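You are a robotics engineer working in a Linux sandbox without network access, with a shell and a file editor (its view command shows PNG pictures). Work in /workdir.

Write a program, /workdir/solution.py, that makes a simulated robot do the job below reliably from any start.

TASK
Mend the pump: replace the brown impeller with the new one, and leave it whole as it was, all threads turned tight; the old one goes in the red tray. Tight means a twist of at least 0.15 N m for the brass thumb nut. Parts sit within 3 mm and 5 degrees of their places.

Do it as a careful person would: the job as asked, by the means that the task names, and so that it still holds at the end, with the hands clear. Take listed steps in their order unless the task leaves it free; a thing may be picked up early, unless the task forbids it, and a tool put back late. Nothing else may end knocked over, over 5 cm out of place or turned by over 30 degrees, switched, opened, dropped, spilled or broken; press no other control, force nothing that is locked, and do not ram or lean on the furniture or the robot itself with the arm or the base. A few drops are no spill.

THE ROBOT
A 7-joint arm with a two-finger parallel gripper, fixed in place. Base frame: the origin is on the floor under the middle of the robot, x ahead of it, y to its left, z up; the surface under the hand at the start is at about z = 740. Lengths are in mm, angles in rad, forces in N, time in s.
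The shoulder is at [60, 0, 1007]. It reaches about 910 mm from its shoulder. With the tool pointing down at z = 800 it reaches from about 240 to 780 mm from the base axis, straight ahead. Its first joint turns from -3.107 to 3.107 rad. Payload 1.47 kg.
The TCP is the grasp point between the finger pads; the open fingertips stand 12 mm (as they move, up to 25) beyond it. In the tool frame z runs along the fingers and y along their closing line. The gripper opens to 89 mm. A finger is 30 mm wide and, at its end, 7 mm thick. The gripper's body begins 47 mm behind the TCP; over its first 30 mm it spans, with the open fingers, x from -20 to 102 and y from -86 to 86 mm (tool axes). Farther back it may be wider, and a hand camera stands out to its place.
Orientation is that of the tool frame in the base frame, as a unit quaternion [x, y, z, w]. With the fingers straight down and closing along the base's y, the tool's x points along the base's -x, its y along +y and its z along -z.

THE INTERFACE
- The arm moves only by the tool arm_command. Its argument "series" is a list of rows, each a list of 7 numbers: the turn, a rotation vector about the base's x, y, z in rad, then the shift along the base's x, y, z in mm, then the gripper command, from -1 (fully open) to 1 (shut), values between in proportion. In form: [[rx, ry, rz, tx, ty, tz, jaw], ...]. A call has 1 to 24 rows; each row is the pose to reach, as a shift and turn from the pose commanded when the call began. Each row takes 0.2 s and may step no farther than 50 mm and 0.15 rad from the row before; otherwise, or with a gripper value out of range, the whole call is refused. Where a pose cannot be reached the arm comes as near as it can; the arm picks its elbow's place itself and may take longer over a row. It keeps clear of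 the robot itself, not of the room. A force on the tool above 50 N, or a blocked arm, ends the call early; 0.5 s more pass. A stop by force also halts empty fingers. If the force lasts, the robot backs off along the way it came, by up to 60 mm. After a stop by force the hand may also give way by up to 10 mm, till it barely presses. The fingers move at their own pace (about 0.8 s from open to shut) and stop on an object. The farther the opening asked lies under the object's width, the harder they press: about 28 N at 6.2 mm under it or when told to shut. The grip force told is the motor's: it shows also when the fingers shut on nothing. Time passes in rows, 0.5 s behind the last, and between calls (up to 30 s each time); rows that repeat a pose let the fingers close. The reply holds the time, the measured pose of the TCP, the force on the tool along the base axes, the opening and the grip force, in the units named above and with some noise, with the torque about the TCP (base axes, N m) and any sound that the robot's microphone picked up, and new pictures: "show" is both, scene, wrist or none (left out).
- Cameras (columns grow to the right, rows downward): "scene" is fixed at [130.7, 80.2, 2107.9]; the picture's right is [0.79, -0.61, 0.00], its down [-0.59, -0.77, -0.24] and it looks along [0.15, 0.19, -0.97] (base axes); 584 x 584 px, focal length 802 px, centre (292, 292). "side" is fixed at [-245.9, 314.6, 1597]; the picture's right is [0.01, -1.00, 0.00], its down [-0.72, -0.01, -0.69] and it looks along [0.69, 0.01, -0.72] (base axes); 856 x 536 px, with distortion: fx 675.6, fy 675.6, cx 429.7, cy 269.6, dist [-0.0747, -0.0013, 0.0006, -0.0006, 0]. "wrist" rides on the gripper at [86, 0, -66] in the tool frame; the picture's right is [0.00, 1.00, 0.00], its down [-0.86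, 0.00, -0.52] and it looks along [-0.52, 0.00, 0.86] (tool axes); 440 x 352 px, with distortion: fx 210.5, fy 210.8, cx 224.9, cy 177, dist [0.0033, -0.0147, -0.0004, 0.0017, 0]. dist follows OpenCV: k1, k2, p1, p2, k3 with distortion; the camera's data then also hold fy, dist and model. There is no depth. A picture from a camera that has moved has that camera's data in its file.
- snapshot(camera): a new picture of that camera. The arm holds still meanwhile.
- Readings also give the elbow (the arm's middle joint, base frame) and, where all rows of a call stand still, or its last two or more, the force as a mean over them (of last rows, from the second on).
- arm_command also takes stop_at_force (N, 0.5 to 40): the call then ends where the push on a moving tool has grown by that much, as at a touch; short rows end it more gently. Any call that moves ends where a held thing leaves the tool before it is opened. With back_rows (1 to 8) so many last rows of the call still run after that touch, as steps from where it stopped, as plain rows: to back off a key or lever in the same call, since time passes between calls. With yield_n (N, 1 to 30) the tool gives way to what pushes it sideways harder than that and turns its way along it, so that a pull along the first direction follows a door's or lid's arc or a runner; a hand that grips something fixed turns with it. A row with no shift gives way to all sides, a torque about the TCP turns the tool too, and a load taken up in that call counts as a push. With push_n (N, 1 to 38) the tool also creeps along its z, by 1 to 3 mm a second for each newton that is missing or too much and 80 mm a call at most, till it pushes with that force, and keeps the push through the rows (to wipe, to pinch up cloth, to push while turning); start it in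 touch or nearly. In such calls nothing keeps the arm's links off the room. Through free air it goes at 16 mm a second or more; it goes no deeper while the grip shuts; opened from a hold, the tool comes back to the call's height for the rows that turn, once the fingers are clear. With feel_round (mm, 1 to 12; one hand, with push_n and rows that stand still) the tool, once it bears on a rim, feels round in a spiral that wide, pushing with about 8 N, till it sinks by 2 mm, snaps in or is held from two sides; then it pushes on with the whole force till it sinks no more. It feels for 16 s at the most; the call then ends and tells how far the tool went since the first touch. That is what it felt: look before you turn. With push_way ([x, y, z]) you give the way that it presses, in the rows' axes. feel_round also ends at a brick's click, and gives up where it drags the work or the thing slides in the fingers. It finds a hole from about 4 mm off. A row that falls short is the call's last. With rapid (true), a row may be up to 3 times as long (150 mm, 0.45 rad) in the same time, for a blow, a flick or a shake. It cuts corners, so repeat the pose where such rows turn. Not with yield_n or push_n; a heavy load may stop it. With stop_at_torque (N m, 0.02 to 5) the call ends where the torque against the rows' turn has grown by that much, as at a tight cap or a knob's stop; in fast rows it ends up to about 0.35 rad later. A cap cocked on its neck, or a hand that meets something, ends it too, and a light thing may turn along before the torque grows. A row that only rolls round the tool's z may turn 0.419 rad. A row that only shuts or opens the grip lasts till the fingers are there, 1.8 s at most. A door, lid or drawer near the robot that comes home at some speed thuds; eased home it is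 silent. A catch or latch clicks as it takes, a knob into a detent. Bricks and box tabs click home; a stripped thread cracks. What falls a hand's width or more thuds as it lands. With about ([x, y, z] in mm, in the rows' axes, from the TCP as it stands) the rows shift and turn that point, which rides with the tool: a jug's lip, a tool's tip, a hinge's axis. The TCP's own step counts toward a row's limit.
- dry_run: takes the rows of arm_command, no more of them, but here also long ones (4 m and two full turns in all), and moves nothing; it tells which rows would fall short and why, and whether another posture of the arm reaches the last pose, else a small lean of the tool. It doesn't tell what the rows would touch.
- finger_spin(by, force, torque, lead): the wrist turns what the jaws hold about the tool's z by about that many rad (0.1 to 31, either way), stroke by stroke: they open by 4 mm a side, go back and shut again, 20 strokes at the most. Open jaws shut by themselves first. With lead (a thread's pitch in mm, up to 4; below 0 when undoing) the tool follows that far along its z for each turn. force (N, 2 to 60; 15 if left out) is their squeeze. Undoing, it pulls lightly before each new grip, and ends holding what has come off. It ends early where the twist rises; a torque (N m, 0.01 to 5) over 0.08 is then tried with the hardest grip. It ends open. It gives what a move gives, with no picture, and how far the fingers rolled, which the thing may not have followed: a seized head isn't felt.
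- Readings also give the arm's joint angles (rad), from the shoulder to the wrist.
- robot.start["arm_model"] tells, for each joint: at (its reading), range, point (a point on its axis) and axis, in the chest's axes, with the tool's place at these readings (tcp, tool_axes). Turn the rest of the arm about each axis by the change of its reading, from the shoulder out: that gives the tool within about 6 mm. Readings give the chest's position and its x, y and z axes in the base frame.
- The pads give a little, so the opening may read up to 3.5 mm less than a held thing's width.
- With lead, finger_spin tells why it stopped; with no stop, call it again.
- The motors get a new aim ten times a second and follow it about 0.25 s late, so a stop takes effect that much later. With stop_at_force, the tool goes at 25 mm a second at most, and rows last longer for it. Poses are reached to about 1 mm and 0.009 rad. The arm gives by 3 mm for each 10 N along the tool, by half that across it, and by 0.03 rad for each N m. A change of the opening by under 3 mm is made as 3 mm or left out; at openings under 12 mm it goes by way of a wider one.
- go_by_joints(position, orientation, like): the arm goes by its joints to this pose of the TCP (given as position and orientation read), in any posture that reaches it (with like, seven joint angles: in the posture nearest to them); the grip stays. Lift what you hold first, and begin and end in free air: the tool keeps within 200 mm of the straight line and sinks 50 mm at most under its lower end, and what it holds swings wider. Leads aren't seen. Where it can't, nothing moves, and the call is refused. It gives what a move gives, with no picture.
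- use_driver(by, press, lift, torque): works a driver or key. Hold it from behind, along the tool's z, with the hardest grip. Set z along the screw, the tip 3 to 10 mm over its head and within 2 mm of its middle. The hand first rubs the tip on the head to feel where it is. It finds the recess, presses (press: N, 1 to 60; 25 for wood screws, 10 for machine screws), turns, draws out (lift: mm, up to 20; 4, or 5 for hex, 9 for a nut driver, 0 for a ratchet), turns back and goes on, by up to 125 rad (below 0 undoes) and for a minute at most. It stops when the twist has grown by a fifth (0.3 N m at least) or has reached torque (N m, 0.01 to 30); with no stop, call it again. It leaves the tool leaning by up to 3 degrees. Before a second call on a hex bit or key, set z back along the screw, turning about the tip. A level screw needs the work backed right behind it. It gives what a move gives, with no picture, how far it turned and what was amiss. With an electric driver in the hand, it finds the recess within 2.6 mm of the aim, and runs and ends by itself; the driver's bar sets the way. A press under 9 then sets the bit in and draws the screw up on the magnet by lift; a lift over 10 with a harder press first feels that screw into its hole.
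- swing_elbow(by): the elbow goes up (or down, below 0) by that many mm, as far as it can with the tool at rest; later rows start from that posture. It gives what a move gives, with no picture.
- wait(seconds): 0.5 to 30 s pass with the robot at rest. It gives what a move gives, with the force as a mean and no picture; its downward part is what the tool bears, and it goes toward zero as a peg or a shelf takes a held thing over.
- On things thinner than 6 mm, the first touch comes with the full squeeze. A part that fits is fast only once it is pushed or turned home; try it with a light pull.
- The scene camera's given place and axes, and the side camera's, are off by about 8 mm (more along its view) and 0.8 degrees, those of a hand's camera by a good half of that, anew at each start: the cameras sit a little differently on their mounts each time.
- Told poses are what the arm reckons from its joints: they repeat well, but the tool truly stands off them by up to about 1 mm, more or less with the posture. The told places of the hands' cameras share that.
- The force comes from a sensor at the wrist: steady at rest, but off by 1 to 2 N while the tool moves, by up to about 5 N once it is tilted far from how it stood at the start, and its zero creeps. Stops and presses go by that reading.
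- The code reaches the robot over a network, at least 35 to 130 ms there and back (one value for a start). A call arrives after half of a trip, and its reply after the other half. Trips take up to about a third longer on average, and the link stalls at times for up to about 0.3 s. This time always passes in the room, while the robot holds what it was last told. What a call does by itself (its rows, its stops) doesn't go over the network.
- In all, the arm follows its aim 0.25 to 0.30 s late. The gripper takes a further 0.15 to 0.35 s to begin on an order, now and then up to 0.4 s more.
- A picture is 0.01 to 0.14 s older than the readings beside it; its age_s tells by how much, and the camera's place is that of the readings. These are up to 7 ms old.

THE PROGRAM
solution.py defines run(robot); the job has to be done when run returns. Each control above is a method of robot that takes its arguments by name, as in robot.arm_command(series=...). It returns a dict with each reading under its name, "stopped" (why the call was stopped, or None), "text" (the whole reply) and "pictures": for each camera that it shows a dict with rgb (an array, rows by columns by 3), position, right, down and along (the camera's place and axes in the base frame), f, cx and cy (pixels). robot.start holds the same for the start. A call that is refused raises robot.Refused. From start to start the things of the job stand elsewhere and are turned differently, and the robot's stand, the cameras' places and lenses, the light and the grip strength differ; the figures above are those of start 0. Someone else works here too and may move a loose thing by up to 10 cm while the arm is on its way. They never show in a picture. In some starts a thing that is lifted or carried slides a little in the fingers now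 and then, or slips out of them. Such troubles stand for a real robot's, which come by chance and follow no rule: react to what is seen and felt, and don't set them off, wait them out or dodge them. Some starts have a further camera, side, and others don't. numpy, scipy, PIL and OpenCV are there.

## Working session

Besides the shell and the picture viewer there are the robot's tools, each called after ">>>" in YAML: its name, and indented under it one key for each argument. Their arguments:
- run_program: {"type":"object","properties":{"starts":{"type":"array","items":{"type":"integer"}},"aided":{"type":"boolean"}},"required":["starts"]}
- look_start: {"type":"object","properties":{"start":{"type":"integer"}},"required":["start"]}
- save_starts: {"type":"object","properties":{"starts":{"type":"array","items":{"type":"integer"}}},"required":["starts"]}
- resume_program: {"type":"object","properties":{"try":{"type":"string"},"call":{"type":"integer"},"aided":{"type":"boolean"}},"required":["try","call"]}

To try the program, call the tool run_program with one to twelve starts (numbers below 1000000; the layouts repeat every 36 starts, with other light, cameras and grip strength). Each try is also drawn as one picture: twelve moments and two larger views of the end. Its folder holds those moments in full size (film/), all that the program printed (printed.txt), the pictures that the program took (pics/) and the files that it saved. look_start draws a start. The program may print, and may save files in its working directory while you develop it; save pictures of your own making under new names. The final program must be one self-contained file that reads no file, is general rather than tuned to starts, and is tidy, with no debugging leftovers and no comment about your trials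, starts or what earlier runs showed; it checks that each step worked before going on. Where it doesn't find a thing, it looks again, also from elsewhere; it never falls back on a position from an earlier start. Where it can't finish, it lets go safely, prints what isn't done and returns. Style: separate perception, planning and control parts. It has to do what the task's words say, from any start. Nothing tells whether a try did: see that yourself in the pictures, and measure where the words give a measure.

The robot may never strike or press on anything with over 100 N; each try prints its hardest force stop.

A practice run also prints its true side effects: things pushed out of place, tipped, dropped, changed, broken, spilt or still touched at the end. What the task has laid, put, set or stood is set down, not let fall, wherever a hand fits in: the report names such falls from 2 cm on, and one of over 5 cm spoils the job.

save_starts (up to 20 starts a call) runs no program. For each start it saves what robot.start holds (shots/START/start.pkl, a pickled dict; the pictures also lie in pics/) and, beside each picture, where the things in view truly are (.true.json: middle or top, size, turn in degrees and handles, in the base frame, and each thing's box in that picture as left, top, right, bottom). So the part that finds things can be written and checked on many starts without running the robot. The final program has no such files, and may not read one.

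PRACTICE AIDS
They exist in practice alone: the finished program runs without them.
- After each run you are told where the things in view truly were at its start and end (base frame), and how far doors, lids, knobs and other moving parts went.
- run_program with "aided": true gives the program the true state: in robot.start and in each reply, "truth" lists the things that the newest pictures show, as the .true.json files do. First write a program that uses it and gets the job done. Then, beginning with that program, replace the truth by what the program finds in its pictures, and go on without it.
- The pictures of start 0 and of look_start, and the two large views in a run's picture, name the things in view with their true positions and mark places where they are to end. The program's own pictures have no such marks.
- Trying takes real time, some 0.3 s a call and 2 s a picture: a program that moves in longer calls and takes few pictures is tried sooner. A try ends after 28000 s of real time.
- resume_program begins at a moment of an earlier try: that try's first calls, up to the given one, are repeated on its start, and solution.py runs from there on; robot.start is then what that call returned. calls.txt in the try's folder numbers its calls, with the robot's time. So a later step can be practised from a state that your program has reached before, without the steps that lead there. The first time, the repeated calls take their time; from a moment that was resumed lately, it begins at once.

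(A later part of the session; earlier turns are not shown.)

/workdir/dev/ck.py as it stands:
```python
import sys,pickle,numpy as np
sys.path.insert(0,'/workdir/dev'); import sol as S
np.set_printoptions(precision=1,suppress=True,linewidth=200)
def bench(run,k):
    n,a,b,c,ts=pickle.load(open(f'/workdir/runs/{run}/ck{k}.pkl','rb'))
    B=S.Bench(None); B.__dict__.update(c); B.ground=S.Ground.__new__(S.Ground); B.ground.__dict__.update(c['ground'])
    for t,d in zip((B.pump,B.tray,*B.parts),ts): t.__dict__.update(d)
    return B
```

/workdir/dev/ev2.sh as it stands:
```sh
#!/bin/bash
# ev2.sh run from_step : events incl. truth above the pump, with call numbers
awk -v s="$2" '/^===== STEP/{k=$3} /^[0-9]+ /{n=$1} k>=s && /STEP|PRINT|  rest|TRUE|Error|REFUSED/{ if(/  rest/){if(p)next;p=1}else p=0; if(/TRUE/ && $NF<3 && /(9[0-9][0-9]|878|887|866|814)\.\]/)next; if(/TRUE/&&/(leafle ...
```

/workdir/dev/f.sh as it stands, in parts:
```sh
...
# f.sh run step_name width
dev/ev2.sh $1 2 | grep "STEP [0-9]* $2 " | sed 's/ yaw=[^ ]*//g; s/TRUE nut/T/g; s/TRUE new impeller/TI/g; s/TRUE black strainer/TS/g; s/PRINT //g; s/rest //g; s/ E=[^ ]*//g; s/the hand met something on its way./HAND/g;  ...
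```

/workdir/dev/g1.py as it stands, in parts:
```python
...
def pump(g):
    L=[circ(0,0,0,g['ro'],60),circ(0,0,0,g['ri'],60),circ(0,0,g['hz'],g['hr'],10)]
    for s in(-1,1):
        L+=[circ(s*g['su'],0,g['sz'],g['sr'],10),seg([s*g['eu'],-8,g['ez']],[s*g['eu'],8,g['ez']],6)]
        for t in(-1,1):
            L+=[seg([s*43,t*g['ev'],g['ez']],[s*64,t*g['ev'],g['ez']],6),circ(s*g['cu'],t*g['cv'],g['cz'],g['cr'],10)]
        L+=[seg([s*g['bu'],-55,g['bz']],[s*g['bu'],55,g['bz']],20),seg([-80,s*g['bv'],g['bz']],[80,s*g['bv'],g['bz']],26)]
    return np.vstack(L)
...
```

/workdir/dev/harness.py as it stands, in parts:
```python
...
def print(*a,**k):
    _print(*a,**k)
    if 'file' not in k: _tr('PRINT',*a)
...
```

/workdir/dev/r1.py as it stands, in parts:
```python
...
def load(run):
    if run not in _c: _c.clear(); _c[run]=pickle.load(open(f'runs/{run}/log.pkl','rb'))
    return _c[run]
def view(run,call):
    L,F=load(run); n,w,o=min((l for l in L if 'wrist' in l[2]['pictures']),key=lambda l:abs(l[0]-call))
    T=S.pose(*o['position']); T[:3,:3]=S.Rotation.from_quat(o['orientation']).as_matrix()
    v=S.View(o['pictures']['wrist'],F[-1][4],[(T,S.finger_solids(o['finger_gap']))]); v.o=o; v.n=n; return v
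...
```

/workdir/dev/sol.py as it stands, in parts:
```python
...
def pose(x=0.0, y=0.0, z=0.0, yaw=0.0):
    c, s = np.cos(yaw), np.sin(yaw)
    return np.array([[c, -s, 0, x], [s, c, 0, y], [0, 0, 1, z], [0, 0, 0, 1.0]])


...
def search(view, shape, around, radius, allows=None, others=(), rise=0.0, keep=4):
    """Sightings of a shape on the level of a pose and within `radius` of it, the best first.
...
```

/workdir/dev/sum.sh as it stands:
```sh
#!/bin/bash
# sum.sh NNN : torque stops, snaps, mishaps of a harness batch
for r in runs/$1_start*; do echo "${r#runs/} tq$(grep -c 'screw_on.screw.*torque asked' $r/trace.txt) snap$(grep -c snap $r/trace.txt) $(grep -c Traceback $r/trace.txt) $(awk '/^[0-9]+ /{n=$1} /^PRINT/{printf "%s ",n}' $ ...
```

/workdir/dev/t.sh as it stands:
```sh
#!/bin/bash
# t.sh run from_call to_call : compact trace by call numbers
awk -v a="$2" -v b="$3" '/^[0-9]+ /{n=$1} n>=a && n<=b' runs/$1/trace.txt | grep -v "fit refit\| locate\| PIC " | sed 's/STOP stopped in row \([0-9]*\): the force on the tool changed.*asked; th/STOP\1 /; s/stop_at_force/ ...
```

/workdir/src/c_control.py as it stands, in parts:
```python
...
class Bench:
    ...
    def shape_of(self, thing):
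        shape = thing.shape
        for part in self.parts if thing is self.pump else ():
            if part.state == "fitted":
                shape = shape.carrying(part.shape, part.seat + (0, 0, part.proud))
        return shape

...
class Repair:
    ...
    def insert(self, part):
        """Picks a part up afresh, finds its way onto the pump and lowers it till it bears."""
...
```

>>> run_program:
  starts: [203,130,131,132,133,134,135,136,137,138]
  aided: true

```text
start 203: the program ran to its end; ended at 1330 s after 327 calls; force stops 0; side effects: none; picture: runs/040_start203/film.png
truly, at the start (base frame, mm): grey pump cover middle [428.0, 499.0, 878.0], turned -45.0 degrees; new impeller middle [491.0, 300.0, 761.0], turned 27.0 degrees; brass thumb nut middle [388.0, 538.0, 878.0], turned -45.0 degrees; brass thumb nut middle [467.0, 459.0, 878.0], turned -45.0 degrees; black strainer middle [428.0, 499.0, 887.0], turned -45.0 degrees; pump scrap top [598.0, 414.0, 750.0], turned -45.0 degrees
truly, at the end (base frame, mm): grey pump cover middle [428.0, 503.0, 878.0], turned -45.0 degrees; new impeller middle [428.0, 503.0, 866.0], turned 16.0 degrees; brass thumb nut middle [388.0, 543.0, 878.0], turned 111.0 degrees; brass thumb nut middle [468.0, 464.0, 878.0], turned -62.0 degrees; black strainer middle [428.0, 503.0, 887.0], turned -68.0 degrees; brown impeller middle [598.0, 412.0, 765.0], turned -40.0 degrees; pump scrap top [598.0, 414.0, 750.0], turned -45.0 degrees; red tray middle [598.0, 414.0, 755.0], turned -45.0 degrees; blue cooler pump middle [434.0, 510.0, 814.0], turned -45.0 degrees; grey tray middle [456.0, 471.0, 747.0], turned -45.0 degrees; pump leaflet middle [666.0, 711.0, 873.0], turned -49.0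 degrees
While trying to press on the strainer: the part slipped out of the fingers.

start 130: the program ran to its end; ended at 1264 s after 293 calls; force stops 0; side effects: none; picture: runs/040_start130/film.png
truly, at the start (base frame, mm): grey pump cover middle [286.0, 569.0, 878.0], turned -45.0 degrees; new impeller middle [395.0, 358.0, 761.0], turned -76.0 degrees; brass thumb nut middle [247.0, 609.0, 878.0], turned -45.0 degrees; brass thumb nut middle [326.0, 530.0, 878.0], turned -45.0 degrees; black strainer middle [286.0, 569.0, 887.0], turned -45.0 degrees; pump scrap top [456.0, 484.0, 750.0], turned -45.0 degrees; red tray middle [456.0, 484.0, 755.0], turned -45.0 degrees; blue cooler pump middle [293.0, 576.0, 814.0], turned -45.0 degrees; grey tray middle [315.0, 541.0, 747.0], turned -45.0 degrees
truly, at the end (base frame, mm): grey pump cover middle [288.0, 574.0, 878.0], turned -45.0 degrees; new impeller middle [288.0, 574.0, 866.0], turned -106.0 degrees; brass thumb nut middle [249.0, 614.0, 878.0], turned 117.0 degrees; brass thumb nut middle [327.0, 534.0, 878.0], turned 117.0 degrees; black strainer middle [288.0, 574.0, 887.0], turned -45.0 degrees; brown impeller middle [457.0, 483.0, 765.0], turned -45.0 degrees; pump scrap top [456.0, 485.0, 750.0], turned -45.0 degrees; red tray middle [456.0, 485.0, 755.0], turned -45.0 degrees; blue cooler pump middle [294.0, 581.0, 814.0], turned -46.0 degrees; grey tray middle [315.0, 542.0, 747.0], turned -45.0 degrees; pump leaflet middle [504.0, 757.0, 873.0], turned -41.0 degrees

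start 131: the program ran to its end; ended at 1824 s after 497 calls; force stops 0; side effects: none; picture: runs/040_start131/film.png
truly, at the start (base frame, mm): grey pump cover middle [428.0, 499.0, 878.0], turned -45.0 degrees; new impeller middle [491.0, 300.0, 761.0], turned 27.0 degrees; brass thumb nut middle [388.0, 538.0, 878.0], turned -45.0 degrees; brass thumb nut middle [467.0, 459.0, 878.0], turned -45.0 degrees; black strainer middle [428.0, 499.0, 887.0], turned -45.0 degrees; pump scrap top [598.0, 414.0, 750.0], turned -45.0 degrees; blue cooler pump middle [434.0, 505.0, 814.0], turned -45.0 degrees; grey tray middle [456.0, 470.0, 747.0], turned -45.0 degrees; red tray middle [598.0, 414.0, 755.0], turned -45.0 degrees
truly, at the end (base frame, mm): grey pump cover middle [428.0, 498.0, 878.0], turned -45.0 degrees; new impeller middle [428.0, 499.0, 866.0], turned 18.0 degrees; brass thumb nut middle [389.0, 538.0, 878.0], turned 8.0 degrees; brass thumb nut middle [468.0, 459.0, 878.0], turned 120.0 degrees; black strainer middle [428.0, 498.0, 887.0], turned -52.0 degrees; brown impeller middle [598.0, 415.0, 765.0], turned -45.0 degrees; pump scrap top [598.0, 414.0, 750.0], turned -45.0 degrees; red tray middle [598.0, 414.0, 755.0], turned -45.0 degrees; blue cooler pump middle [435.0, 505.0, 814.0], turned -45.0 degrees; grey tray middle [456.0, 471.0, 747.0], turned -45.0 degrees; pump leaflet middle [666.0, 711.0, 873.0], turned -49.0 degrees
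While trying to take off the cover: the part slipped out of the fingers.
While trying to screw on the second nut: the thumb nut is not where it was.
While trying to screw on the second nut: the part slipped out of the fingers.
While trying to screw on the second nut: the part slipped out of the fingers.

start 132: the program ran to its end; ended at 1404 s after 319 calls; force stops 0; side effects: none; picture: runs/040_start132/film.png
truly, at the start (base frame, mm): grey pump cover middle [463.0, 534.0, 878.0], turned -45.0 degrees; new impeller middle [552.0, 320.0, 761.0], turned 140.0 degrees; brass thumb nut middle [424.0, 573.0, 878.0], turned -45.0 degrees; brass thumb nut middle [503.0, 494.0, 878.0], turned -45.0 degrees; black strainer middle [463.0, 534.0, 887.0], turned -45.0 degrees; pump scrap top [633.0, 449.0, 750.0], turned -45.0 degrees
truly, at the end (base frame, mm): grey pump cover middle [463.0, 537.0, 878.0], turned -45.0 degrees; new impeller middle [463.0, 536.0, 866.0], turned 135.0 degrees; brass thumb nut middle [424.0, 576.0, 878.0], turned -105.0 degrees; brass thumb nut middle [503.0, 497.0, 878.0], turned -59.0 degrees; black strainer middle [463.0, 537.0, 887.0], turned -45.0 degrees; brown impeller middle [625.0, 444.0, 765.0], turned -51.0 degrees; pump scrap top [633.0, 450.0, 750.0], turned -45.0 degrees; red tray middle [633.0, 450.0, 755.0], turned -45.0 degrees; blue cooler pump middle [470.0, 543.0, 814.0], turned -45.0 degrees; grey tray middle [492.0, 506.0, 747.0], turned -45.0 degrees; pump leaflet middle [718.0, 730.0, 873.0], turned -42.0 degrees
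While trying to take off the second nut: the part slipped out of the fingers.

start 133: the program ran to its end; ended at 1242 s after 296 calls; force stops 0; side effects: none; picture: runs/040_start133/film.png
truly, at the start (base frame, mm): grey pump cover middle [322.0, 463.0, 878.0], turned -45.0 degrees; new impeller middle [387.0, 322.0, 761.0], turned -130.0 degrees; brass thumb nut middle [282.0, 503.0, 878.0], turned -45.0 degrees; brass thumb nut middle [361.0, 424.0, 878.0], turned -45.0 degrees; black strainer middle [322.0, 463.0, 887.0], turned -45.0 degrees; pump scrap top [491.0, 378.0, 750.0], turned -45.0 degrees
truly, at the end (base frame, mm): grey pump cover middle [320.0, 468.0, 878.0], turned -44.0 degrees; new impeller middle [320.0, 467.0, 866.0], turned -104.0 degrees; brass thumb nut middle [280.0, 507.0, 878.0], turned 119.0 degrees; brass thumb nut middle [360.0, 428.0, 878.0], turned 119.0 degrees; black strainer middle [320.0, 468.0, 887.0], turned -45.0 degrees; brown impeller middle [499.0, 374.0, 765.0], turned -45.0 degrees; pump scrap top [492.0, 379.0, 750.0], turned -45.0 degrees; red tray middle [492.0, 379.0, 755.0], turned -45.0 degrees; blue cooler pump middle [327.0, 474.0, 814.0], turned -45.0 degrees; grey tray middle [350.0, 436.0, 747.0], turned -45.0 degrees; pump leaflet middle [552.0, 645.0, 873.0], turned -44.0 degrees

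start 134: the program ran to its end; ended at 1429 s after 360 calls; force stops 0; side effects: none; picture: runs/040_start134/film.png
truly, at the start (base frame, mm): grey pump cover middle [392.0, 605.0, 878.0], turned -45.0 degrees; new impeller middle [501.0, 398.0, 761.0], turned 158.0 degrees; brass thumb nut middle [353.0, 644.0, 878.0], turned -45.0 degrees; brass thumb nut middle [432.0, 565.0, 878.0], turned -45.0 degrees; black strainer middle [392.0, 605.0, 887.0], turned -45.0 degrees; pump scrap top [562.0, 520.0, 750.0], turned -45.0 degrees
truly, at the end (base frame, mm): grey pump cover middle [391.0, 605.0, 878.0], turned -46.0 degrees; new impeller middle [391.0, 605.0, 866.0], turned 134.0 degrees; brass thumb nut middle [352.0, 645.0, 878.0], turned 102.0 degrees; brass thumb nut middle [430.0, 565.0, 878.0], turned -79.0 degrees; black strainer middle [391.0, 605.0, 887.0], turned -46.0 degrees; brown impeller middle [556.0, 512.0, 765.0], turned -44.0 degrees; pump scrap top [562.0, 520.0, 750.0], turned -45.0 degrees; red tray middle [562.0, 520.0, 755.0], turned -45.0 degrees; blue cooler pump middle [398.0, 611.0, 814.0], turned -46.0 degrees; grey tray middle [421.0, 577.0, 747.0], turned -45.0 degrees; pump leaflet middle [623.0, 764.0, 873.0], turned -42.0 degrees
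While trying to take off the first nut: the part slipped out of the fingers.

start 135: the program ran to its end; ended at 1273 s after 293 calls; force stops 0; side effects: none; picture: runs/040_start135/film.png
truly, at the start (base frame, mm): grey pump cover middle [392.0, 534.0, 878.0], turned -45.0 degrees; new impeller middle [391.0, 287.0, 755.0], turned -157.0 degrees; brass thumb nut middle [353.0, 573.0, 878.0], turned -45.0 degrees; brass thumb nut middle [432.0, 494.0, 878.0], turned -45.0 degrees; black strainer middle [392.0, 534.0, 887.0], turned -45.0 degrees; pump scrap top [562.0, 449.0, 750.0], turned -45.0 degrees; blue cooler pump middle [399.0, 540.0, 814.0], turned -45.0 degrees
truly, at the end (base frame, mm): grey pump cover middle [395.0, 534.0, 878.0], turned -45.0 degrees; new impeller middle [395.0, 534.0, 866.0], turned -165.0 degrees; brass thumb nut middle [355.0, 573.0, 878.0], turned 117.0 degrees; brass thumb nut middle [434.0, 494.0, 878.0], turned 116.0 degrees; black strainer middle [395.0, 534.0, 887.0], turned -45.0 degrees; brown impeller middle [564.0, 449.0, 765.0], turned -45.0 degrees; pump scrap top [563.0, 450.0, 750.0], turned -45.0 degrees; red tray middle [563.0, 450.0, 755.0], turned -45.0 degrees; blue cooler pump middle [401.0, 540.0, 814.0], turned -45.0 degrees; grey tray middle [421.0, 506.0, 747.0], turned -45.0 degrees; pump leaflet middle [624.0, 726.0, 873.0], turned -46.0 degrees

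start 136: the program ran to its end; ended at 1719 s after 478 calls; force stops 0; side effects: none; picture: runs/040_start136/film.png
truly, at the start (base frame, mm): grey pump cover middle [251.0, 534.0, 878.0], turned -45.0 degrees; new impeller middle [303.0, 361.0, 761.0], turned -171.0 degrees; brass thumb nut middle [211.0, 573.0, 878.0], turned -45.0 degrees; brass thumb nut middle [291.0, 494.0, 878.0], turned -45.0 degrees; black strainer middle [251.0, 534.0, 887.0], turned -45.0 degrees; pump scrap top [421.0, 449.0, 750.0], turned -45.0 degrees; red tray middle [421.0, 449.0, 755.0], turned -45.0 degrees; blue cooler pump middle [257.0, 540.0, 814.0], turned -45.0 degrees; grey tray middle [279.0, 506.0, 747.0], turned -45.0 degrees
truly, at the end (base frame, mm): grey pump cover middle [249.0, 537.0, 878.0], turned -45.0 degrees; new impeller middle [250.0, 537.0, 866.0], turned -165.0 degrees; brass thumb nut middle [210.0, 576.0, 878.0], turned -119.0 degrees; brass thumb nut middle [289.0, 497.0, 878.0], turned 120.0 degrees; black strainer middle [249.0, 537.0, 887.0], turned -45.0 degrees; brown impeller middle [420.0, 448.0, 765.0], turned -40.0 degrees; pump scrap top [421.0, 450.0, 750.0], turned -45.0 degrees; red tray middle [421.0, 450.0, 755.0], turned -45.0 degrees; blue cooler pump middle [256.0, 543.0, 814.0], turned -45.0 degrees; grey tray middle [279.0, 506.0, 747.0], turned -45.0 degrees; pump leaflet middle [479.0, 737.0, 873.0], turned -42.0 degrees
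While trying to screw on the second nut: the part slipped out of the fingers.
While trying to screw on the second nut: the part slipped out of the fingers.

start 137: the program ran to its end; ended at 1266 s after 292 calls; force stops 0; side effects: none; picture: runs/040_start137/film.png
truly, at the start (base frame, mm): grey pump cover middle [286.0, 569.0, 878.0], turned -45.0 degrees; new impeller middle [153.0, 621.0, 761.0], turned -137.0 degrees; brass thumb nut middle [247.0, 609.0, 878.0], turned -45.0 degrees; brass thumb nut middle [326.0, 530.0, 878.0], turned -45.0 degrees; black strainer middle [286.0, 569.0, 887.0], turned -45.0 degrees; pump scrap top [456.0, 484.0, 750.0], turned -45.0 degrees; blue cooler pump middle [293.0, 576.0, 814.0], turned -45.0 degrees
truly, at the end (base frame, mm): grey pump cover middle [287.0, 569.0, 878.0], turned -45.0 degrees; new impeller middle [287.0, 570.0, 866.0], turned 134.0 degrees; brass thumb nut middle [248.0, 609.0, 878.0], turned 117.0 degrees; brass thumb nut middle [327.0, 530.0, 878.0], turned 116.0 degrees; black strainer middle [287.0, 569.0, 887.0], turned -38.0 degrees; brown impeller middle [459.0, 484.0, 765.0], turned -45.0 degrees; pump scrap top [456.0, 485.0, 750.0], turned -45.0 degrees; red tray middle [456.0, 485.0, 755.0], turned -45.0 degrees; blue cooler pump middle [294.0, 576.0, 814.0], turned -45.0 degrees; grey tray middle [315.0, 542.0, 747.0], turned -45.0 degrees; pump leaflet middle [500.0, 751.0, 873.0], turned -39.0 degrees

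start 138: the program ran to its end; ended at 1523 s after 393 calls; force stops 0; side effects: none; picture: runs/040_start138/film.png
truly, at the start (base frame, mm): grey pump cover middle [392.0, 605.0, 878.0], turned -45.0 degrees; new impeller middle [257.0, 661.0, 761.0], turned 139.0 degrees; brass thumb nut middle [353.0, 644.0, 878.0], turned -45.0 degrees; brass thumb nut middle [432.0, 565.0, 878.0], turned -45.0 degrees; black strainer middle [392.0, 605.0, 887.0], turned -45.0 degrees; pump scrap top [562.0, 520.0, 750.0], turned -45.0 degrees
truly, at the end (base frame, mm): grey pump cover middle [391.0, 602.0, 878.0], turned -44.0 degrees; new impeller middle [391.0, 602.0, 866.0], turned 137.0 degrees; brass thumb nut middle [352.0, 642.0, 878.0], turned 98.0 degrees; brass thumb nut middle [431.0, 562.0, 878.0], turned -126.0 degrees; black strainer middle [391.0, 602.0, 887.0], turned -35.0 degrees; brown impeller middle [557.0, 510.0, 765.0], turned -45.0 degrees; pump scrap top [562.0, 520.0, 750.0], turned -45.0 degrees; red tray middle [562.0, 520.0, 755.0], turned -45.0 degrees; blue cooler pump middle [397.0, 609.0, 814.0], turned -45.0 degrees; grey tray middle [421.0, 577.0, 747.0], turned -45.0 degrees; pump leaflet middle [673.0, 794.0, 873.0], turned -45.0 degrees
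While trying to take off the second nut: the part slipped out of the fingers.
While trying to press on the new impeller: the part slipped out of the fingers.
```

```bash
cd /workdir; dev/sum.sh 040; for r in 131 136 134 138; do dev/ev2.sh 040_start$r 2 | grep "NW\|slipped" | sed 's/ yaw=[^ ]*//g; s/TRUE //g; s/the part slipped out of the fingers/SLIP/g' | cut -c1-900; done
```

```text
040_start130 tq2 snap2 0 
040_start131 tq2 snap2 0 115 227 258 375 
040_start132 tq2 snap2 0 96 
040_start133 tq2 snap2 0 
040_start134 tq2 snap2 0 86 
040_start135 tq2 snap2 0 
040_start136 tq2 snap2 0 203 234 
040_start137 tq2 snap2 0 
040_start138 tq2 snap2 0 113 198 
040_start203 tq2 snap2 0 270 
STEP 5 take off the cover  | nut [335 610 753] -147.0 0 | nut [511 370 753] 135.0 0 |115: SLIP. |133: rest t0 [216.0 646.9 740.7] tilt=0.3 S=0.8 E=90
STEP 9 screw on the second nut  | nut [299 561 753] -148.0 0 |227: NW |247: rest t0 [298.8 560.4 747.0] tilt=0.2 S=0.9 E=38 |258: SLIP. | nut [336 555 758] 87.0 90 |293: rest t90 [335.7 557.6 747.0] tilt=14.6 S=0.5 E=6 | nut [676 184 799] 38.0 90 | nut [511 370 753] 135.0 0 | nut [681 190 752] 39.0 90 |329: rest t90 [680.9 189.0 741.3] tilt=1.3 S=0.6 E=17 | nut [702 126 802] -42.0 17 | nut [699 120 747] -40.0 0 | nut [511 370 753] 135.0 0 |364: rest t0 [697.8 119.4 740.8] tilt=0.2 S=0.9 E=40 |375: SLIP. | nut [628 216 747] -31.0 0 |397: rest t0 [626.8 215.3 740.9] tilt=0.4 S=0.9 E=39 | nut [387 538 899] 25.0 0 | nut [388 538 884] 26.0 0 | nut [511 370 753] 135.0 0
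STEP 9 screw on the second nut  |203: SLIP. | nut [174 645 753] -166.0 0 |223: rest t0 [173.0 644.9 746.2] tilt=0.3 S=0.9 E=41 |234: SLIP. | nut [207 634 753] -50.0 180 |256: rest t180 [206.0 634.2 746.2] tilt=1.3 S=0.8 E=39 | nut [518 284 800] -122.0 122 | nut [379 366 753] 132.0 0 | nut [524 295 747] -129.0 180 |293: rest t180 [523.4 295.0 741.0] tilt=1.1 S=0.8 E=38 | nut [521 297 800] 147.0 106 | nut [514 295 751] 164.0 90 | nut [379 366 753] 132.0 0 |343: rest t90 [516.9 294.2 741.1] tilt=17.6 S=0.6 E=18 | nut [515 337 799] -157.0 3 | nut [516 337 747] -157.0 0 |377: rest t0 [515.3 337.2 740.4] tilt=0.2 S=1.0 E=42 | nut [208 575 899] -102.0 0 | nut [379 366 753] 132.0 0 | nut [209 575 884] -102.0 0
STEP 3 take off the first nut  | black strainer [428 448 762] -125.0 0 |86: SLIP. | nut [248 632 753] 19.0 0 |103: rest t0 [246.7 633.3 747.3] tilt=0.1 S=0.9 E=37 | nut [248 633 794] 19.0 1
STEP 4 take off the second nut  | nut [494 428 753] -99.0 0 | nut [473 377 795] 180.0 1 |113: SLIP. | nut [473 377 753] 157.0 0 |130: rest t0 [474.4 375.7 746.5] tilt=0.5 S=0.9 E=38
STEP 7 press on the new impeller  |198: SLIP. |217: rest t0 [263.2 661.1 745.9] tilt=0.3 S=0.8 E=55 | new impeller [386 586 895] 135.0 0
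```

>>> run_program:
  starts: [139,140,141,142,143,144,145,146,147,148]
  aided: true

```text
start 139: the program ran to its end; ended at 1358 s after 332 calls; force stops 0; side effects: none; picture: runs/041_start139/film.png
truly, at the start (base frame, mm): grey pump cover middle [286.0, 569.0, 878.0], turned -45.0 degrees; new impeller middle [379.0, 341.0, 761.0], turned -165.0 degrees; brass thumb nut middle [247.0, 609.0, 878.0], turned -45.0 degrees; brass thumb nut middle [326.0, 530.0, 878.0], turned -45.0 degrees; black strainer middle [286.0, 569.0, 887.0], turned -45.0 degrees; pump scrap top [456.0, 484.0, 750.0], turned -45.0 degrees; red tray middle [456.0, 484.0, 755.0], turned -45.0 degrees; blue cooler pump middle [293.0, 576.0, 814.0], turned -45.0 degrees; grey tray middle [315.0, 541.0, 747.0], turned -45.0 degrees
truly, at the end (base frame, mm): grey pump cover middle [286.0, 569.0, 878.0], turned -46.0 degrees; new impeller middle [286.0, 569.0, 866.0], turned -165.0 degrees; brass thumb nut middle [247.0, 609.0, 878.0], turned 117.0 degrees; brass thumb nut middle [326.0, 530.0, 878.0], turned 117.0 degrees; black strainer middle [286.0, 569.0, 887.0], turned 85.0 degrees; brown impeller middle [456.0, 483.0, 765.0], turned -41.0 degrees; pump scrap top [456.0, 485.0, 750.0], turned -45.0 degrees; red tray middle [456.0, 485.0, 755.0], turned -45.0 degrees; blue cooler pump middle [293.0, 576.0, 814.0], turned -45.0 degrees; grey tray middle [315.0, 541.0, 747.0], turned -45.0 degrees; pump leaflet middle [530.0, 725.0, 873.0], turned -54.0 degrees
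While trying to take off the strainer: the part slipped out of the fingers.

start 140: the program ran to its end; ended at 1399 s after 322 calls; force stops 0; side effects: none; picture: runs/041_start140/film.png
truly, at the start (base frame, mm): grey pump cover middle [463.0, 534.0, 878.0], turned -45.0 degrees; new impeller middle [427.0, 420.0, 761.0], turned -140.0 degrees; brass thumb nut middle [424.0, 573.0, 878.0], turned -45.0 degrees; brass thumb nut middle [503.0, 494.0, 878.0], turned -45.0 degrees; black strainer middle [463.0, 534.0, 887.0], turned -45.0 degrees; pump scrap top [562.0, 367.0, 750.0], turned -131.0 degrees; blue cooler pump middle [470.0, 540.0, 814.0], turned -45.0 degrees; red tray middle [562.0, 367.0, 755.0], turned -131.0 degrees; grey tray middle [491.0, 506.0, 747.0], turned -45.0 degrees
truly, at the end (base frame, mm): grey pump cover middle [463.0, 535.0, 878.0], turned -46.0 degrees; new impeller middle [464.0, 535.0, 866.0], turned -46.0 degrees; brass thumb nut middle [425.0, 575.0, 878.0], turned -63.0 degrees; brass thumb nut middle [503.0, 496.0, 878.0], turned 136.0 degrees; black strainer middle [463.0, 535.0, 887.0], turned -45.0 degrees; brown impeller middle [565.0, 368.0, 765.0], turned -45.0 degrees; pump scrap top [562.0, 368.0, 750.0], turned -131.0 degrees; red tray middle [562.0, 368.0, 755.0], turned -131.0 degrees; blue cooler pump middle [470.0, 542.0, 814.0], turned -45.0 degrees; grey tray middle [492.0, 506.0, 747.0], turned -45.0 degrees; pump leaflet middle [699.0, 710.0, 873.0], turned -48.0 degrees
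While trying to screw on the first nut: the thumb nut is not where it was.

start 141: the program ran to its end; ended at 1407 s after 332 calls; force stops 0; side effects: none; picture: runs/041_start141/film.png
truly, at the start (base frame, mm): grey pump cover middle [357.0, 499.0, 878.0], turned -45.0 degrees; new impeller middle [460.0, 336.0, 761.0], turned 104.0 degrees; brass thumb nut middle [317.0, 538.0, 878.0], turned -45.0 degrees; brass thumb nut middle [397.0, 459.0, 878.0], turned -45.0 degrees; black strainer middle [357.0, 499.0, 887.0], turned -45.0 degrees; pump scrap top [527.0, 414.0, 750.0], turned -45.0 degrees
truly, at the end (base frame, mm): grey pump cover middle [358.0, 502.0, 878.0], turned -48.0 degrees; new impeller middle [358.0, 502.0, 866.0], turned 72.0 degrees; brass thumb nut middle [320.0, 543.0, 878.0], turned 104.0 degrees; brass thumb nut middle [396.0, 460.0, 878.0], turned 108.0 degrees; black strainer middle [358.0, 502.0, 887.0], turned -43.0 degrees; brown impeller middle [528.0, 411.0, 765.0], turned -45.0 degrees; pump scrap top [527.0, 414.0, 750.0], turned -45.0 degrees; red tray middle [527.0, 414.0, 755.0], turned -45.0 degrees; blue cooler pump middle [364.0, 508.0, 814.0], turned -47.0 degrees; grey tray middle [386.0, 471.0, 747.0], turned -45.0 degrees; pump leaflet middle [568.0, 687.0, 873.0], turned -47.0 degrees
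While trying to press on the new impeller: the new impeller is not where it was.

start 142: the program ran to its end; ended at 1277 s after 293 calls; force stops 0; side effects: none; picture: runs/041_start142/film.png
truly, at the start (base frame, mm): grey pump cover middle [286.0, 499.0, 878.0], turned -45.0 degrees; new impeller middle [376.0, 355.0, 761.0], turned 115.0 degrees; brass thumb nut middle [247.0, 538.0, 878.0], turned -45.0 degrees; brass thumb nut middle [326.0, 459.0, 878.0], turned -45.0 degrees; black strainer middle [286.0, 499.0, 887.0], turned -45.0 degrees; pump scrap top [456.0, 414.0, 750.0], turned -45.0 degrees; red tray middle [456.0, 414.0, 755.0], turned -45.0 degrees; blue cooler pump middle [293.0, 505.0, 814.0], turned -45.0 degrees; grey tray middle [315.0, 470.0, 747.0], turned -45.0 degrees; pump leaflet middle [544.0, 681.0, 873.0], turned -47.0 degrees
truly, at the end (base frame, mm): grey pump cover middle [286.0, 503.0, 878.0], turned -45.0 degrees; new impeller middle [286.0, 503.0, 866.0], turned 143.0 degrees; brass thumb nut middle [246.0, 542.0, 878.0], turned 118.0 degrees; brass thumb nut middle [326.0, 463.0, 878.0], turned 117.0 degrees; black strainer middle [286.0, 503.0, 887.0], turned -45.0 degrees; brown impeller middle [456.0, 416.0, 765.0], turned -45.0 degrees; pump scrap top [456.0, 414.0, 750.0], turned -45.0 degrees; red tray middle [456.0, 414.0, 755.0], turned -45.0 degrees; blue cooler pump middle [292.0, 509.0, 814.0], turned -45.0 degrees; grey tray middle [315.0, 471.0, 747.0], turned -45.0 degrees; pump leaflet middle [544.0, 681.0, 873.0], turned -47.0 degrees

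start 143: the program ran to its end; ended at 1474 s after 364 calls; force stops 0; side effects: none; picture: runs/041_start143/film.png
truly, at the start (base frame, mm): grey pump cover middle [428.0, 499.0, 878.0], turned -45.0 degrees; new impeller middle [544.0, 313.0, 761.0], turned 36.0 degrees; brass thumb nut middle [388.0, 538.0, 878.0], turned -45.0 degrees; brass thumb nut middle [467.0, 459.0, 878.0], turned -45.0 degrees; black strainer middle [428.0, 499.0, 887.0], turned -45.0 degrees; pump scrap top [598.0, 414.0, 750.0], turned -45.0 degrees
truly, at the end (base frame, mm): grey pump cover middle [427.0, 501.0, 878.0], turned -44.0 degrees; new impeller middle [427.0, 501.0, 866.0], turned 15.0 degrees; brass thumb nut middle [388.0, 541.0, 878.0], turned -71.0 degrees; brass thumb nut middle [467.0, 461.0, 878.0], turned 118.0 degrees; black strainer middle [427.0, 501.0, 887.0], turned -45.0 degrees; brown impeller middle [598.0, 415.0, 765.0], turned -45.0 degrees; pump scrap top [598.0, 414.0, 750.0], turned -45.0 degrees; red tray middle [598.0, 414.0, 755.0], turned -45.0 degrees; blue cooler pump middle [434.0, 507.0, 814.0], turned -45.0 degrees; grey tray middle [456.0, 471.0, 747.0], turned -45.0 degrees; pump leaflet middle [667.0, 702.0, 873.0], turned -51.0 degrees
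While trying to screw on the second nut: the thumb nut is not where it was.

start 144: the program ran to its end; ended at 1246 s after 295 calls; force stops 0; side effects: none; picture: runs/041_start144/film.png
truly, at the start (base frame, mm): grey pump cover middle [322.0, 463.0, 878.0], turned -45.0 degrees; new impeller middle [341.0, 200.0, 755.0], turned -6.0 degrees; brass thumb nut middle [282.0, 503.0, 878.0], turned -45.0 degrees; brass thumb nut middle [361.0, 424.0, 878.0], turned -45.0 degrees; black strainer middle [322.0, 463.0, 887.0], turned -45.0 degrees; pump scrap top [491.0, 378.0, 750.0], turned -45.0 degrees; blue cooler pump middle [328.0, 470.0, 814.0], turned -45.0 degrees
truly, at the end (base frame, mm): grey pump cover middle [320.0, 467.0, 878.0], turned -46.0 degrees; new impeller middle [319.0, 467.0, 866.0], turned 15.0 degrees; brass thumb nut middle [280.0, 507.0, 878.0], turned 119.0 degrees; brass thumb nut middle [358.0, 427.0, 878.0], turned 116.0 degrees; black strainer middle [320.0, 467.0, 887.0], turned -45.0 degrees; brown impeller middle [491.0, 379.0, 765.0], turned -45.0 degrees; pump scrap top [492.0, 379.0, 750.0], turned -45.0 degrees; red tray middle [492.0, 379.0, 755.0], turned -45.0 degrees; blue cooler pump middle [325.0, 473.0, 814.0], turned -45.0 degrees; grey tray middle [350.0, 436.0, 747.0], turned -45.0 degrees; pump leaflet middle [556.0, 668.0, 873.0], turned -43.0 degrees

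start 145: the program ran to its end; ended at 1270 s after 292 calls; force stops 0; side effects: none; picture: runs/041_start145/film.png
truly, at the start (base frame, mm): grey pump cover middle [216.0, 569.0, 878.0], turned -45.0 degrees; new impeller middle [293.0, 392.0, 761.0], turned -45.0 degrees; brass thumb nut middle [176.0, 609.0, 878.0], turned -45.0 degrees; brass thumb nut middle [255.0, 530.0, 878.0], turned -45.0 degrees; black strainer middle [216.0, 569.0, 887.0], turned -45.0 degrees; pump scrap top [385.0, 484.0, 750.0], turned -45.0 degrees; blue cooler pump middle [222.0, 576.0, 814.0], turned -45.0 degrees; grey tray middle [244.0, 541.0, 747.0], turned -45.0 degrees
truly, at the end (base frame, mm): grey pump cover middle [216.0, 569.0, 878.0], turned -45.0 degrees; new impeller middle [216.0, 570.0, 866.0], turned -45.0 degrees; brass thumb nut middle [176.0, 610.0, 878.0], turned 105.0 degrees; brass thumb nut middle [255.0, 531.0, 878.0], turned 117.0 degrees; black strainer middle [216.0, 569.0, 887.0], turned -45.0 degrees; brown impeller middle [386.0, 485.0, 765.0], turned -45.0 degrees; pump scrap top [386.0, 485.0, 750.0], turned -45.0 degrees; red tray middle [386.0, 485.0, 755.0], turned -45.0 degrees; blue cooler pump middle [222.0, 577.0, 814.0], turned -45.0 degrees; grey tray middle [244.0, 542.0, 747.0], turned -45.0 degrees; pump leaflet middle [463.0, 738.0, 873.0], turned -51.0 degrees

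start 146: the program ran to its end; ended at 1411 s after 362 calls; force stops 0; side effects: none; picture: runs/041_start146/film.png
truly, at the start (base frame, mm): grey pump cover middle [322.0, 463.0, 878.0], turned -45.0 degrees; new impeller middle [278.0, 356.0, 761.0], turned 151.0 degrees; brass thumb nut middle [282.0, 503.0, 878.0], turned -45.0 degrees; brass thumb nut middle [361.0, 424.0, 878.0], turned -45.0 degrees; black strainer middle [322.0, 463.0, 887.0], turned -45.0 degrees; pump scrap top [491.0, 378.0, 750.0], turned -45.0 degrees
truly, at the end (base frame, mm): grey pump cover middle [324.0, 461.0, 878.0], turned -45.0 degrees; new impeller middle [324.0, 462.0, 866.0], turned -106.0 degrees; brass thumb nut middle [284.0, 502.0, 878.0], turned 117.0 degrees; brass thumb nut middle [363.0, 422.0, 878.0], turned 117.0 degrees; black strainer middle [324.0, 461.0, 887.0], turned -45.0 degrees; brown impeller middle [493.0, 376.0, 765.0], turned -45.0 degrees; pump scrap top [492.0, 379.0, 750.0], turned -45.0 degrees; red tray middle [492.0, 379.0, 755.0], turned -45.0 degrees; blue cooler pump middle [330.0, 468.0, 814.0], turned -45.0 degrees; grey tray middle [350.0, 435.0, 747.0], turned -45.0 degrees; pump leaflet middle [555.0, 672.0, 873.0], turned -47.0 degrees
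While trying to find the pump: the pump is not where it was.

start 147: the program ran to its end; ended at 1290 s after 291 calls; force stops 0; side effects: none; picture: runs/041_start147/film.png
truly, at the start (base frame, mm): grey pump cover middle [357.0, 499.0, 878.0], turned -45.0 degrees; new impeller middle [384.0, 327.0, 761.0], turned -46.0 degrees; brass thumb nut middle [317.0, 538.0, 878.0], turned -45.0 degrees; brass thumb nut middle [397.0, 459.0, 878.0], turned -45.0 degrees; black strainer middle [357.0, 499.0, 887.0], turned -45.0 degrees; pump scrap top [527.0, 414.0, 750.0], turned -45.0 degrees; red tray middle [527.0, 414.0, 755.0], turned -45.0 degrees; blue cooler pump middle [363.0, 505.0, 814.0], turned -45.0 degrees; grey tray middle [385.0, 470.0, 747.0], turned -45.0 degrees
truly, at the end (base frame, mm): grey pump cover middle [360.0, 498.0, 878.0], turned -45.0 degrees; new impeller middle [359.0, 498.0, 866.0], turned -45.0 degrees; brass thumb nut middle [319.0, 538.0, 878.0], turned 118.0 degrees; brass thumb nut middle [399.0, 459.0, 878.0], turned 120.0 degrees; black strainer middle [360.0, 498.0, 887.0], turned -45.0 degrees; brown impeller middle [528.0, 411.0, 765.0], turned -45.0 degrees; pump scrap top [527.0, 414.0, 750.0], turned -45.0 degrees; red tray middle [527.0, 414.0, 755.0], turned -45.0 degrees; blue cooler pump middle [366.0, 504.0, 814.0], turned -45.0 degrees; grey tray middle [386.0, 471.0, 747.0], turned -45.0 degrees; pump leaflet middle [603.0, 701.0, 873.0], turned -41.0 degrees

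start 148: the program ran to its end; ended at 1296 s after 306 calls; force stops 0; side effects: none; picture: runs/041_start148/film.png
truly, at the start (base frame, mm): grey pump cover middle [357.0, 569.0, 878.0], turned -45.0 degrees; new impeller middle [400.0, 378.0, 761.0], turned 16.0 degrees; brass thumb nut middle [317.0, 609.0, 878.0], turned -45.0 degrees; brass thumb nut middle [397.0, 530.0, 878.0], turned -45.0 degrees; black strainer middle [357.0, 569.0, 887.0], turned -45.0 degrees; pump scrap top [513.0, 475.0, 750.0], turned 57.0 degrees; blue cooler pump middle [363.0, 576.0, 814.0], turned -45.0 degrees; grey tray middle [385.0, 541.0, 747.0], turned -45.0 degrees
truly, at the end (base frame, mm): grey pump cover middle [356.0, 572.0, 878.0], turned -45.0 degrees; new impeller middle [357.0, 572.0, 866.0], turned 16.0 degrees; brass thumb nut middle [317.0, 612.0, 878.0], turned 116.0 degrees; brass thumb nut middle [396.0, 532.0, 878.0], turned 103.0 degrees; black strainer middle [356.0, 572.0, 887.0], turned -45.0 degrees; brown impeller middle [512.0, 476.0, 765.0], turned -40.0 degrees; pump scrap top [514.0, 476.0, 750.0], turned 57.0 degrees; red tray middle [514.0, 476.0, 755.0], turned 57.0 degrees; blue cooler pump middle [363.0, 579.0, 814.0], turned -45.0 degrees; grey tray middle [386.0, 542.0, 747.0], turned -45.0 degrees; pump leaflet middle [574.0, 755.0, 873.0], turned -49.0 degrees
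While trying to press on the strainer: the hand met something on its way.
```

```bash
cd /workdir; dev/sum.sh 041; sed -n '1,/STEP 1 /p' runs/041_start146/trace.txt | grep -v "TRUE" | sed 's/ Tz=[^ ]*//; s/ q=[^ ]*//; s/ F=[^ ]*//; s/ g=[^ ]*//' | cut -c1-120 | grep -v "PIC" | head -50; echo; n=$(awk '/^[0-9]+ /{n=$1} /^PRINT/{print n}' runs/041_start148/trace.txt); W=190 dev/t.sh 041_start148 $((n-10)) $((n+1))
```

```text
041_start139 tq2 snap2 0 47 
041_start140 tq2 snap2 0 234 
041_start141 tq2 snap2 0 148 
041_start142 tq2 snap2 0 
041_start143 tq2 snap2 0 199 
041_start144 tq2 snap2 0 
041_start145 tq2 snap2 0 
041_start146 tq2 snap2 0 17 
041_start147 tq2 snap2 0 
041_start148 tq2 snap2 0 290 
===== STEP 0 find the pump after call 0 real 0s
3 find_pump.calibrate.straighten t=5.3 n=0 p=[357.3,439.2,1033.0] r=128.6 tl=0.1   
4 calibrate.travel.move t=6.5 n=3 p=[357.5,438.5,1013.2] r=128.6 tl=0.1   
6 calibrate.travel.move t=9.9 n=11 p=[325.3,460.7,961.0] r=168.5 tl=0.3   
8 calibrate.travel.move t=13.1 n=11 p=[334.7,409.1,956.9] r=99.7 tl=0.2   
10 calibrate.travel.move t=16.6 n=12 p=[324.9,463.6,976.6] r=25.7 tl=0.2   
12 calibrate.travel.move t=19.9 n=12 p=[291.8,493.6,962.1] r=-49.0 tl=0.3   
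14 calibrate.travel.move t=22.7 n=9 p=[310.7,459.1,952.0] r=2.6 tl=0.3   
16 calibrate.travel.move t=25.6 n=10 p=[310.6,442.3,956.5] r=59.8 tl=0.3   
PRINT While trying to find the pump: the pump is not where it was.
18 recover.settle t=27.2 n=3 p=[310.4,442.1,990.9] r=59.7 tl=0.3   
19 recover.settle.straighten t=28.3 n=0 p=[310.5,442.2,991.1] r=45.2 tl=0.3   
22 find_pump.calibrate.straighten t=37.0 n=0 p=[360.4,431.4,1032.9] r=128.3 tl=0.3   
23 calibrate.travel.move t=38.2 n=3 p=[360.0,431.2,1013.3] r=128.2 tl=0.3   
25 calibrate.travel.move t=41.1 n=8 p=[325.2,460.8,961.5] r=168.2 tl=0.3   
27 calibrate.travel.move t=44.3 n=11 p=[334.7,409.1,957.2] r=99.1 tl=0.2   
29 calibrate.travel.move t=47.7 n=12 p=[325.3,463.3,976.5] r=24.8 tl=0.1   
31 calibrate.travel.move t=51.2 n=12 p=[291.7,493.7,962.0] r=-49.7 tl=0.0   
33 calibrate.travel.move t=53.8 n=9 p=[310.7,459.3,951.8] r=2.1 tl=0.0   
35 calibrate.travel.move t=56.8 n=10 p=[309.4,443.0,957.2] r=59.1 tl=0.1   
37 find_pump.calibrate.open t=59.2 n=1 p=[310.1,443.6,956.8] r=59.2 tl=0.1   m[0.09, 0.09, -0.2]
38 calibrate.travel.move t=60.5 n=3 p=[322.1,462.1,951.2] r=59.2 tl=0.1   
39 calibrate.travel.move t=61.3 n=1 p=[322.9,462.4,944.5] r=59.2 tl=0.1 {'stop_at_force': 12}  
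40 calibrate.touch.rise t=64.7 n=22 p=[322.6,461.9,927.9] r=59.2 tl=0.1 {'stop_at_force': 2.5} STOP stopped in row 14: t
41 find_pump.calibrate.move t=65.5 n=1 p=[322.5,462.3,944.2] r=59.2 tl=0.1   
     mount [-0.29 -2.08 -0.22] [ 0.21 -0.46  0.42] pump [322.37 462.3  745.9 ] -45.11312148248581
===== STEP 1 find the new impeller and the red tray after call 41 real 100s

280 travel.move n=24 p=[475.6,456.9,888.7] r=44.7 F=[0.1,0.9,0.1] g=52.1/27.5 q=0.86,-0.04,0.0 {saf: 12} 
281 travel.move n=22 p=[356.1,572.1,948.5] r=44.2 F=[-0.2,0.8,-0.4] g=52.1/28.0 q=1.10,-0.01,0.3 {saf: 12} 
282 travel.move n=3 p=[356.7,571.7,932.3] r=44.2 F=[-0.1,0.8,-0.1] g=52.1/28.0 q=1.10,-0.01,0.3 {saf: 12} 
 TRUE black strainer [356. 572. 917.] -45.0 0
 fit measure_pump t0 [356.1 571.8 745.8] yaw=-45.7 tilt=0.1 e=0.8 c=0.9 sh=0.4 S=0.8 d [-0.3 0.0 0.2]
 fit measure_held t0 [356.1 571.9 899.6] yaw=-45.8 tilt=0.0 e=0.7 c=1.0 sh=0.6 S=0.7 d [-0.4 0.2 0.0]
 in_hand strainer [-0.2 -0.5 32.6] 89.9 179.89
284 insert.move n=1 p=[356.4,571.8,925.1] r=44.2 F=[-0.1,0.4,-0.1] g=52.1/28.1 q=1.10,-0.01,0.3 
285 touch.rise n=24 p=[356.6,571.5,903.7] r=44.2 F=[-0.2,0.4,0.0] g=52.1/28.1 q=1.10,-0.01,0.3 {saf: 3.0} STOP23 e commanded pose now lies on the r 
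 above_seat strainer 0.4 [-0.1 -0.2]
286 press_on.push n=12 p=[356.7,571.6,903.5] r=44.2 F=[-0.6,-0.7,8.5] g=52.1/28.2 q=1.10,-0.01,0.3 {push_n: 8,yield_n: 2} 
 above_seat strainer 0.2 [0.0 0.0]
 above_seat strainer 0.2 [0.0 0.0]
287 leave.open n=1 p=[356.6,571.5,903.6] r=44.2 F=[-0.1,0.7,0.1] g=64.7/0.0 q=1.10,-0.01,0.3 
288 leave.rise n=8 p=[356.1,570.8,936.9] r=44.2 F=[-0.1,0.8,-0.1] g=64.7/0.0 q=1.09,-0.00,0.3 
289 press_on.open n=1 p=[356.1,570.7,937.0] r=44.2 F=[-0.1,0.8,-0.1] g=0.0/22.6 q=1.09,-0.00,0.3 
290 press_on.move n=2 p=[355.8,571.5,928.6] r=44.2 F=[-0.5,0.5,1.9] g=0.0/22.0 q=1.09,-0.00,0.3 {saf: 8} STOP2 e commanded pose now lies on the ro 
PRINT While trying to press on the strainer: the hand met something on its way.
291 recover.settle n=6 p=[356.1,570.9,988.8] r=44.2 F=[0.4,0.9,-0.3] g=0.0/22.5 q=1.09,0.00,0.3 
```

```bash
cd /workdir; cat > dev/s7.py <<'E'
# s7.py runs : scores of the calibration views
import sys,re; sys.path.insert(0,'dev')
from r1 import *
from ck import bench
for run in sys.argv[1:]:
    L,F=load(run); B=bench(run,1); sh=B.shape_of(B.pump); out=[]; ims=[]
    for n,w,o in [l for l in L if 'calibrate' in l[1]]:
        v=view(run,n); v.mount=S.pose(); f=S.search(v,sh,B.pump.frame@S.pose(3,2,1),30,rise=10,keep=3)
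        out.append(f'{f[0].score:.2f}(e{f[0].edges:.2f} c{f[0].colour:.2f})' if f and len(sys.argv)==2 else f'{f[0].score:.2f}' if f else 'none'); ims.append(np.asarray(o['pictures']['wrist']['rgb'])[...,::-1])
    print(run[1:],' '.join(out))
cv2.imwrite('dev/v/a.png',np.vstack([np.hstack(ims[:3]),np.hstack(ims[3:6])]))
E
python3 dev/s7.py $(cd runs; ls -d 038_* 040_* 041_*); python3 dev/s7.py 041_start146
```

```text
Traceback (most recent call last):
  File "/workdir/dev/s7.py", line 6, in <module>
    L,F=load(run); B=bench(run,1); sh=B.shape_of(B.pump); out=[]; ims=[]
                     ~~~~~^^^^^^^
  File "/workdir/dev/ck.py", line 6, in bench
    B=S.Bench(None); B.__dict__.update(c); B.ground=S.Ground.__new__(S.Ground); B.ground.__dict__.update(c['ground'])
                                                                                ~~~~~~~~~~~~~~~~~~~~~~~~^^^^^^^^^^^^^
TypeError: 'NoneType' object is not iterable
Traceback (most recent call last):
  File "/workdir/dev/s7.py", line 6, in <module>
    L,F=load(run); B=bench(run,1); sh=B.shape_of(B.pump); out=[]; ims=[]
                     ~~~~~^^^^^^^
  File "/workdir/dev/ck.py", line 6, in bench
    B=S.Bench(None); B.__dict__.update(c); B.ground=S.Ground.__new__(S.Ground); B.ground.__dict__.update(c['ground'])
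                                                                                ~~~~~~~~~~~~~~~~~~~~~~~~^^^^^^^^^^^^^
TypeError: 'NoneType' object is not iterable
```

View /workdir/dev/v/a.png

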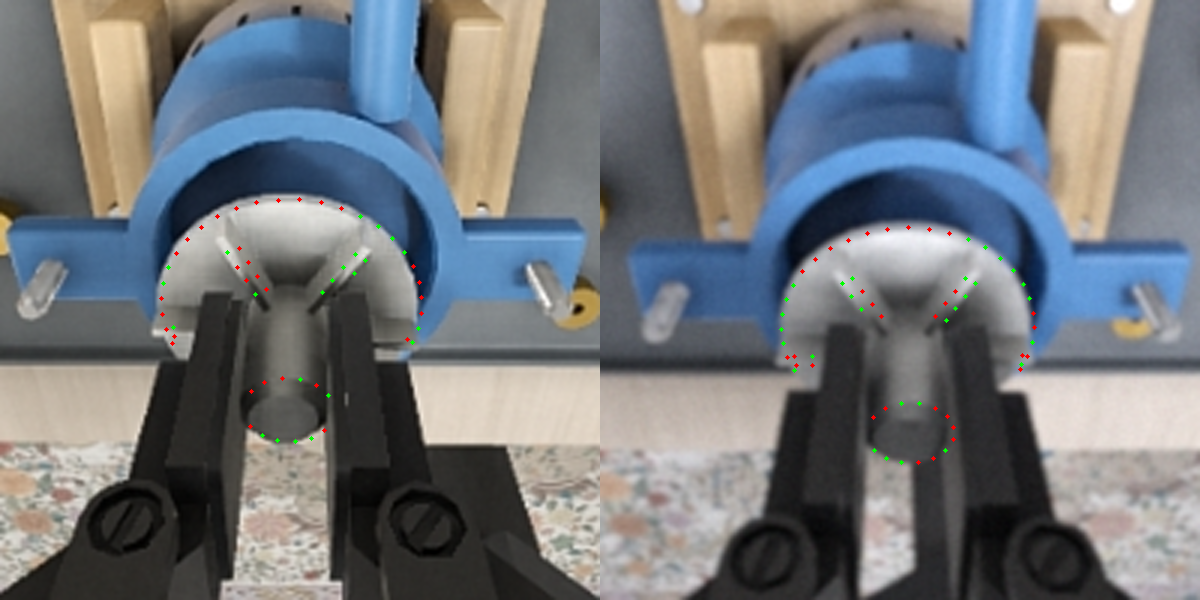

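```bash
cd /workdir; sed -i 's/B=bench(run,1)/B=bench(run,2)/' dev/s7.py; python3 dev/s7.py $(cd runs; ls -d 038_* 040_* 041_*) | awk '{n=0; m=9; for(i=2;i<=8;i++){if($i+0>0.6)n++; if($i+0<m)m=$i+0}; printf "%s:%d/%.2f ", $1,n,m}'; echo; python3 dev/s7.py 041_start146
```

```text
38_start120:7/0.81 38_start121:6/0.51 38_start122:6/0.29 38_start123:7/0.79 38_start124:7/0.81 38_start125:5/0.16 38_start126:7/0.78 38_start127:6/0.18 38_start128:7/0.77 38_start129:7/0.75 40_start130:7/0.83 40_start131:7/0.80 40_start132:7/0.79 40_start133:7/0.76 40_start134:6/0.35 40_start135:7/0.80 40_start136:5/0.00 40_start137:7/0.81 40_start138:6/0.54 40_start203:6/0.16 41_start139:7/0.77 41_start140:7/0.79 41_start141:7/0.78 41_start142:6/0.28 41_start143:7/0.77 41_start144:5/0.17 41_start145:6/0.00 41_start146:4/0.00 41_start147:7/0.82 41_start148:7/0.78 
41_start146 0.67(e0.80 c0.73) 0.81(e0.85 c0.91) 0.30(e0.34 c0.81) 0.80(e0.84 c0.91) none 0.38(e0.44 c0.78) 0.75(e0.84 c0.83) 0.70(e0.82 c0.75) 0.78(e0.85 c0.84) 0.23(e0.34 c0.48) 0.83(e0.87 c0.92) none 0.75(e0.84 c0.82) 0.76(e0.84 c0.85)
```

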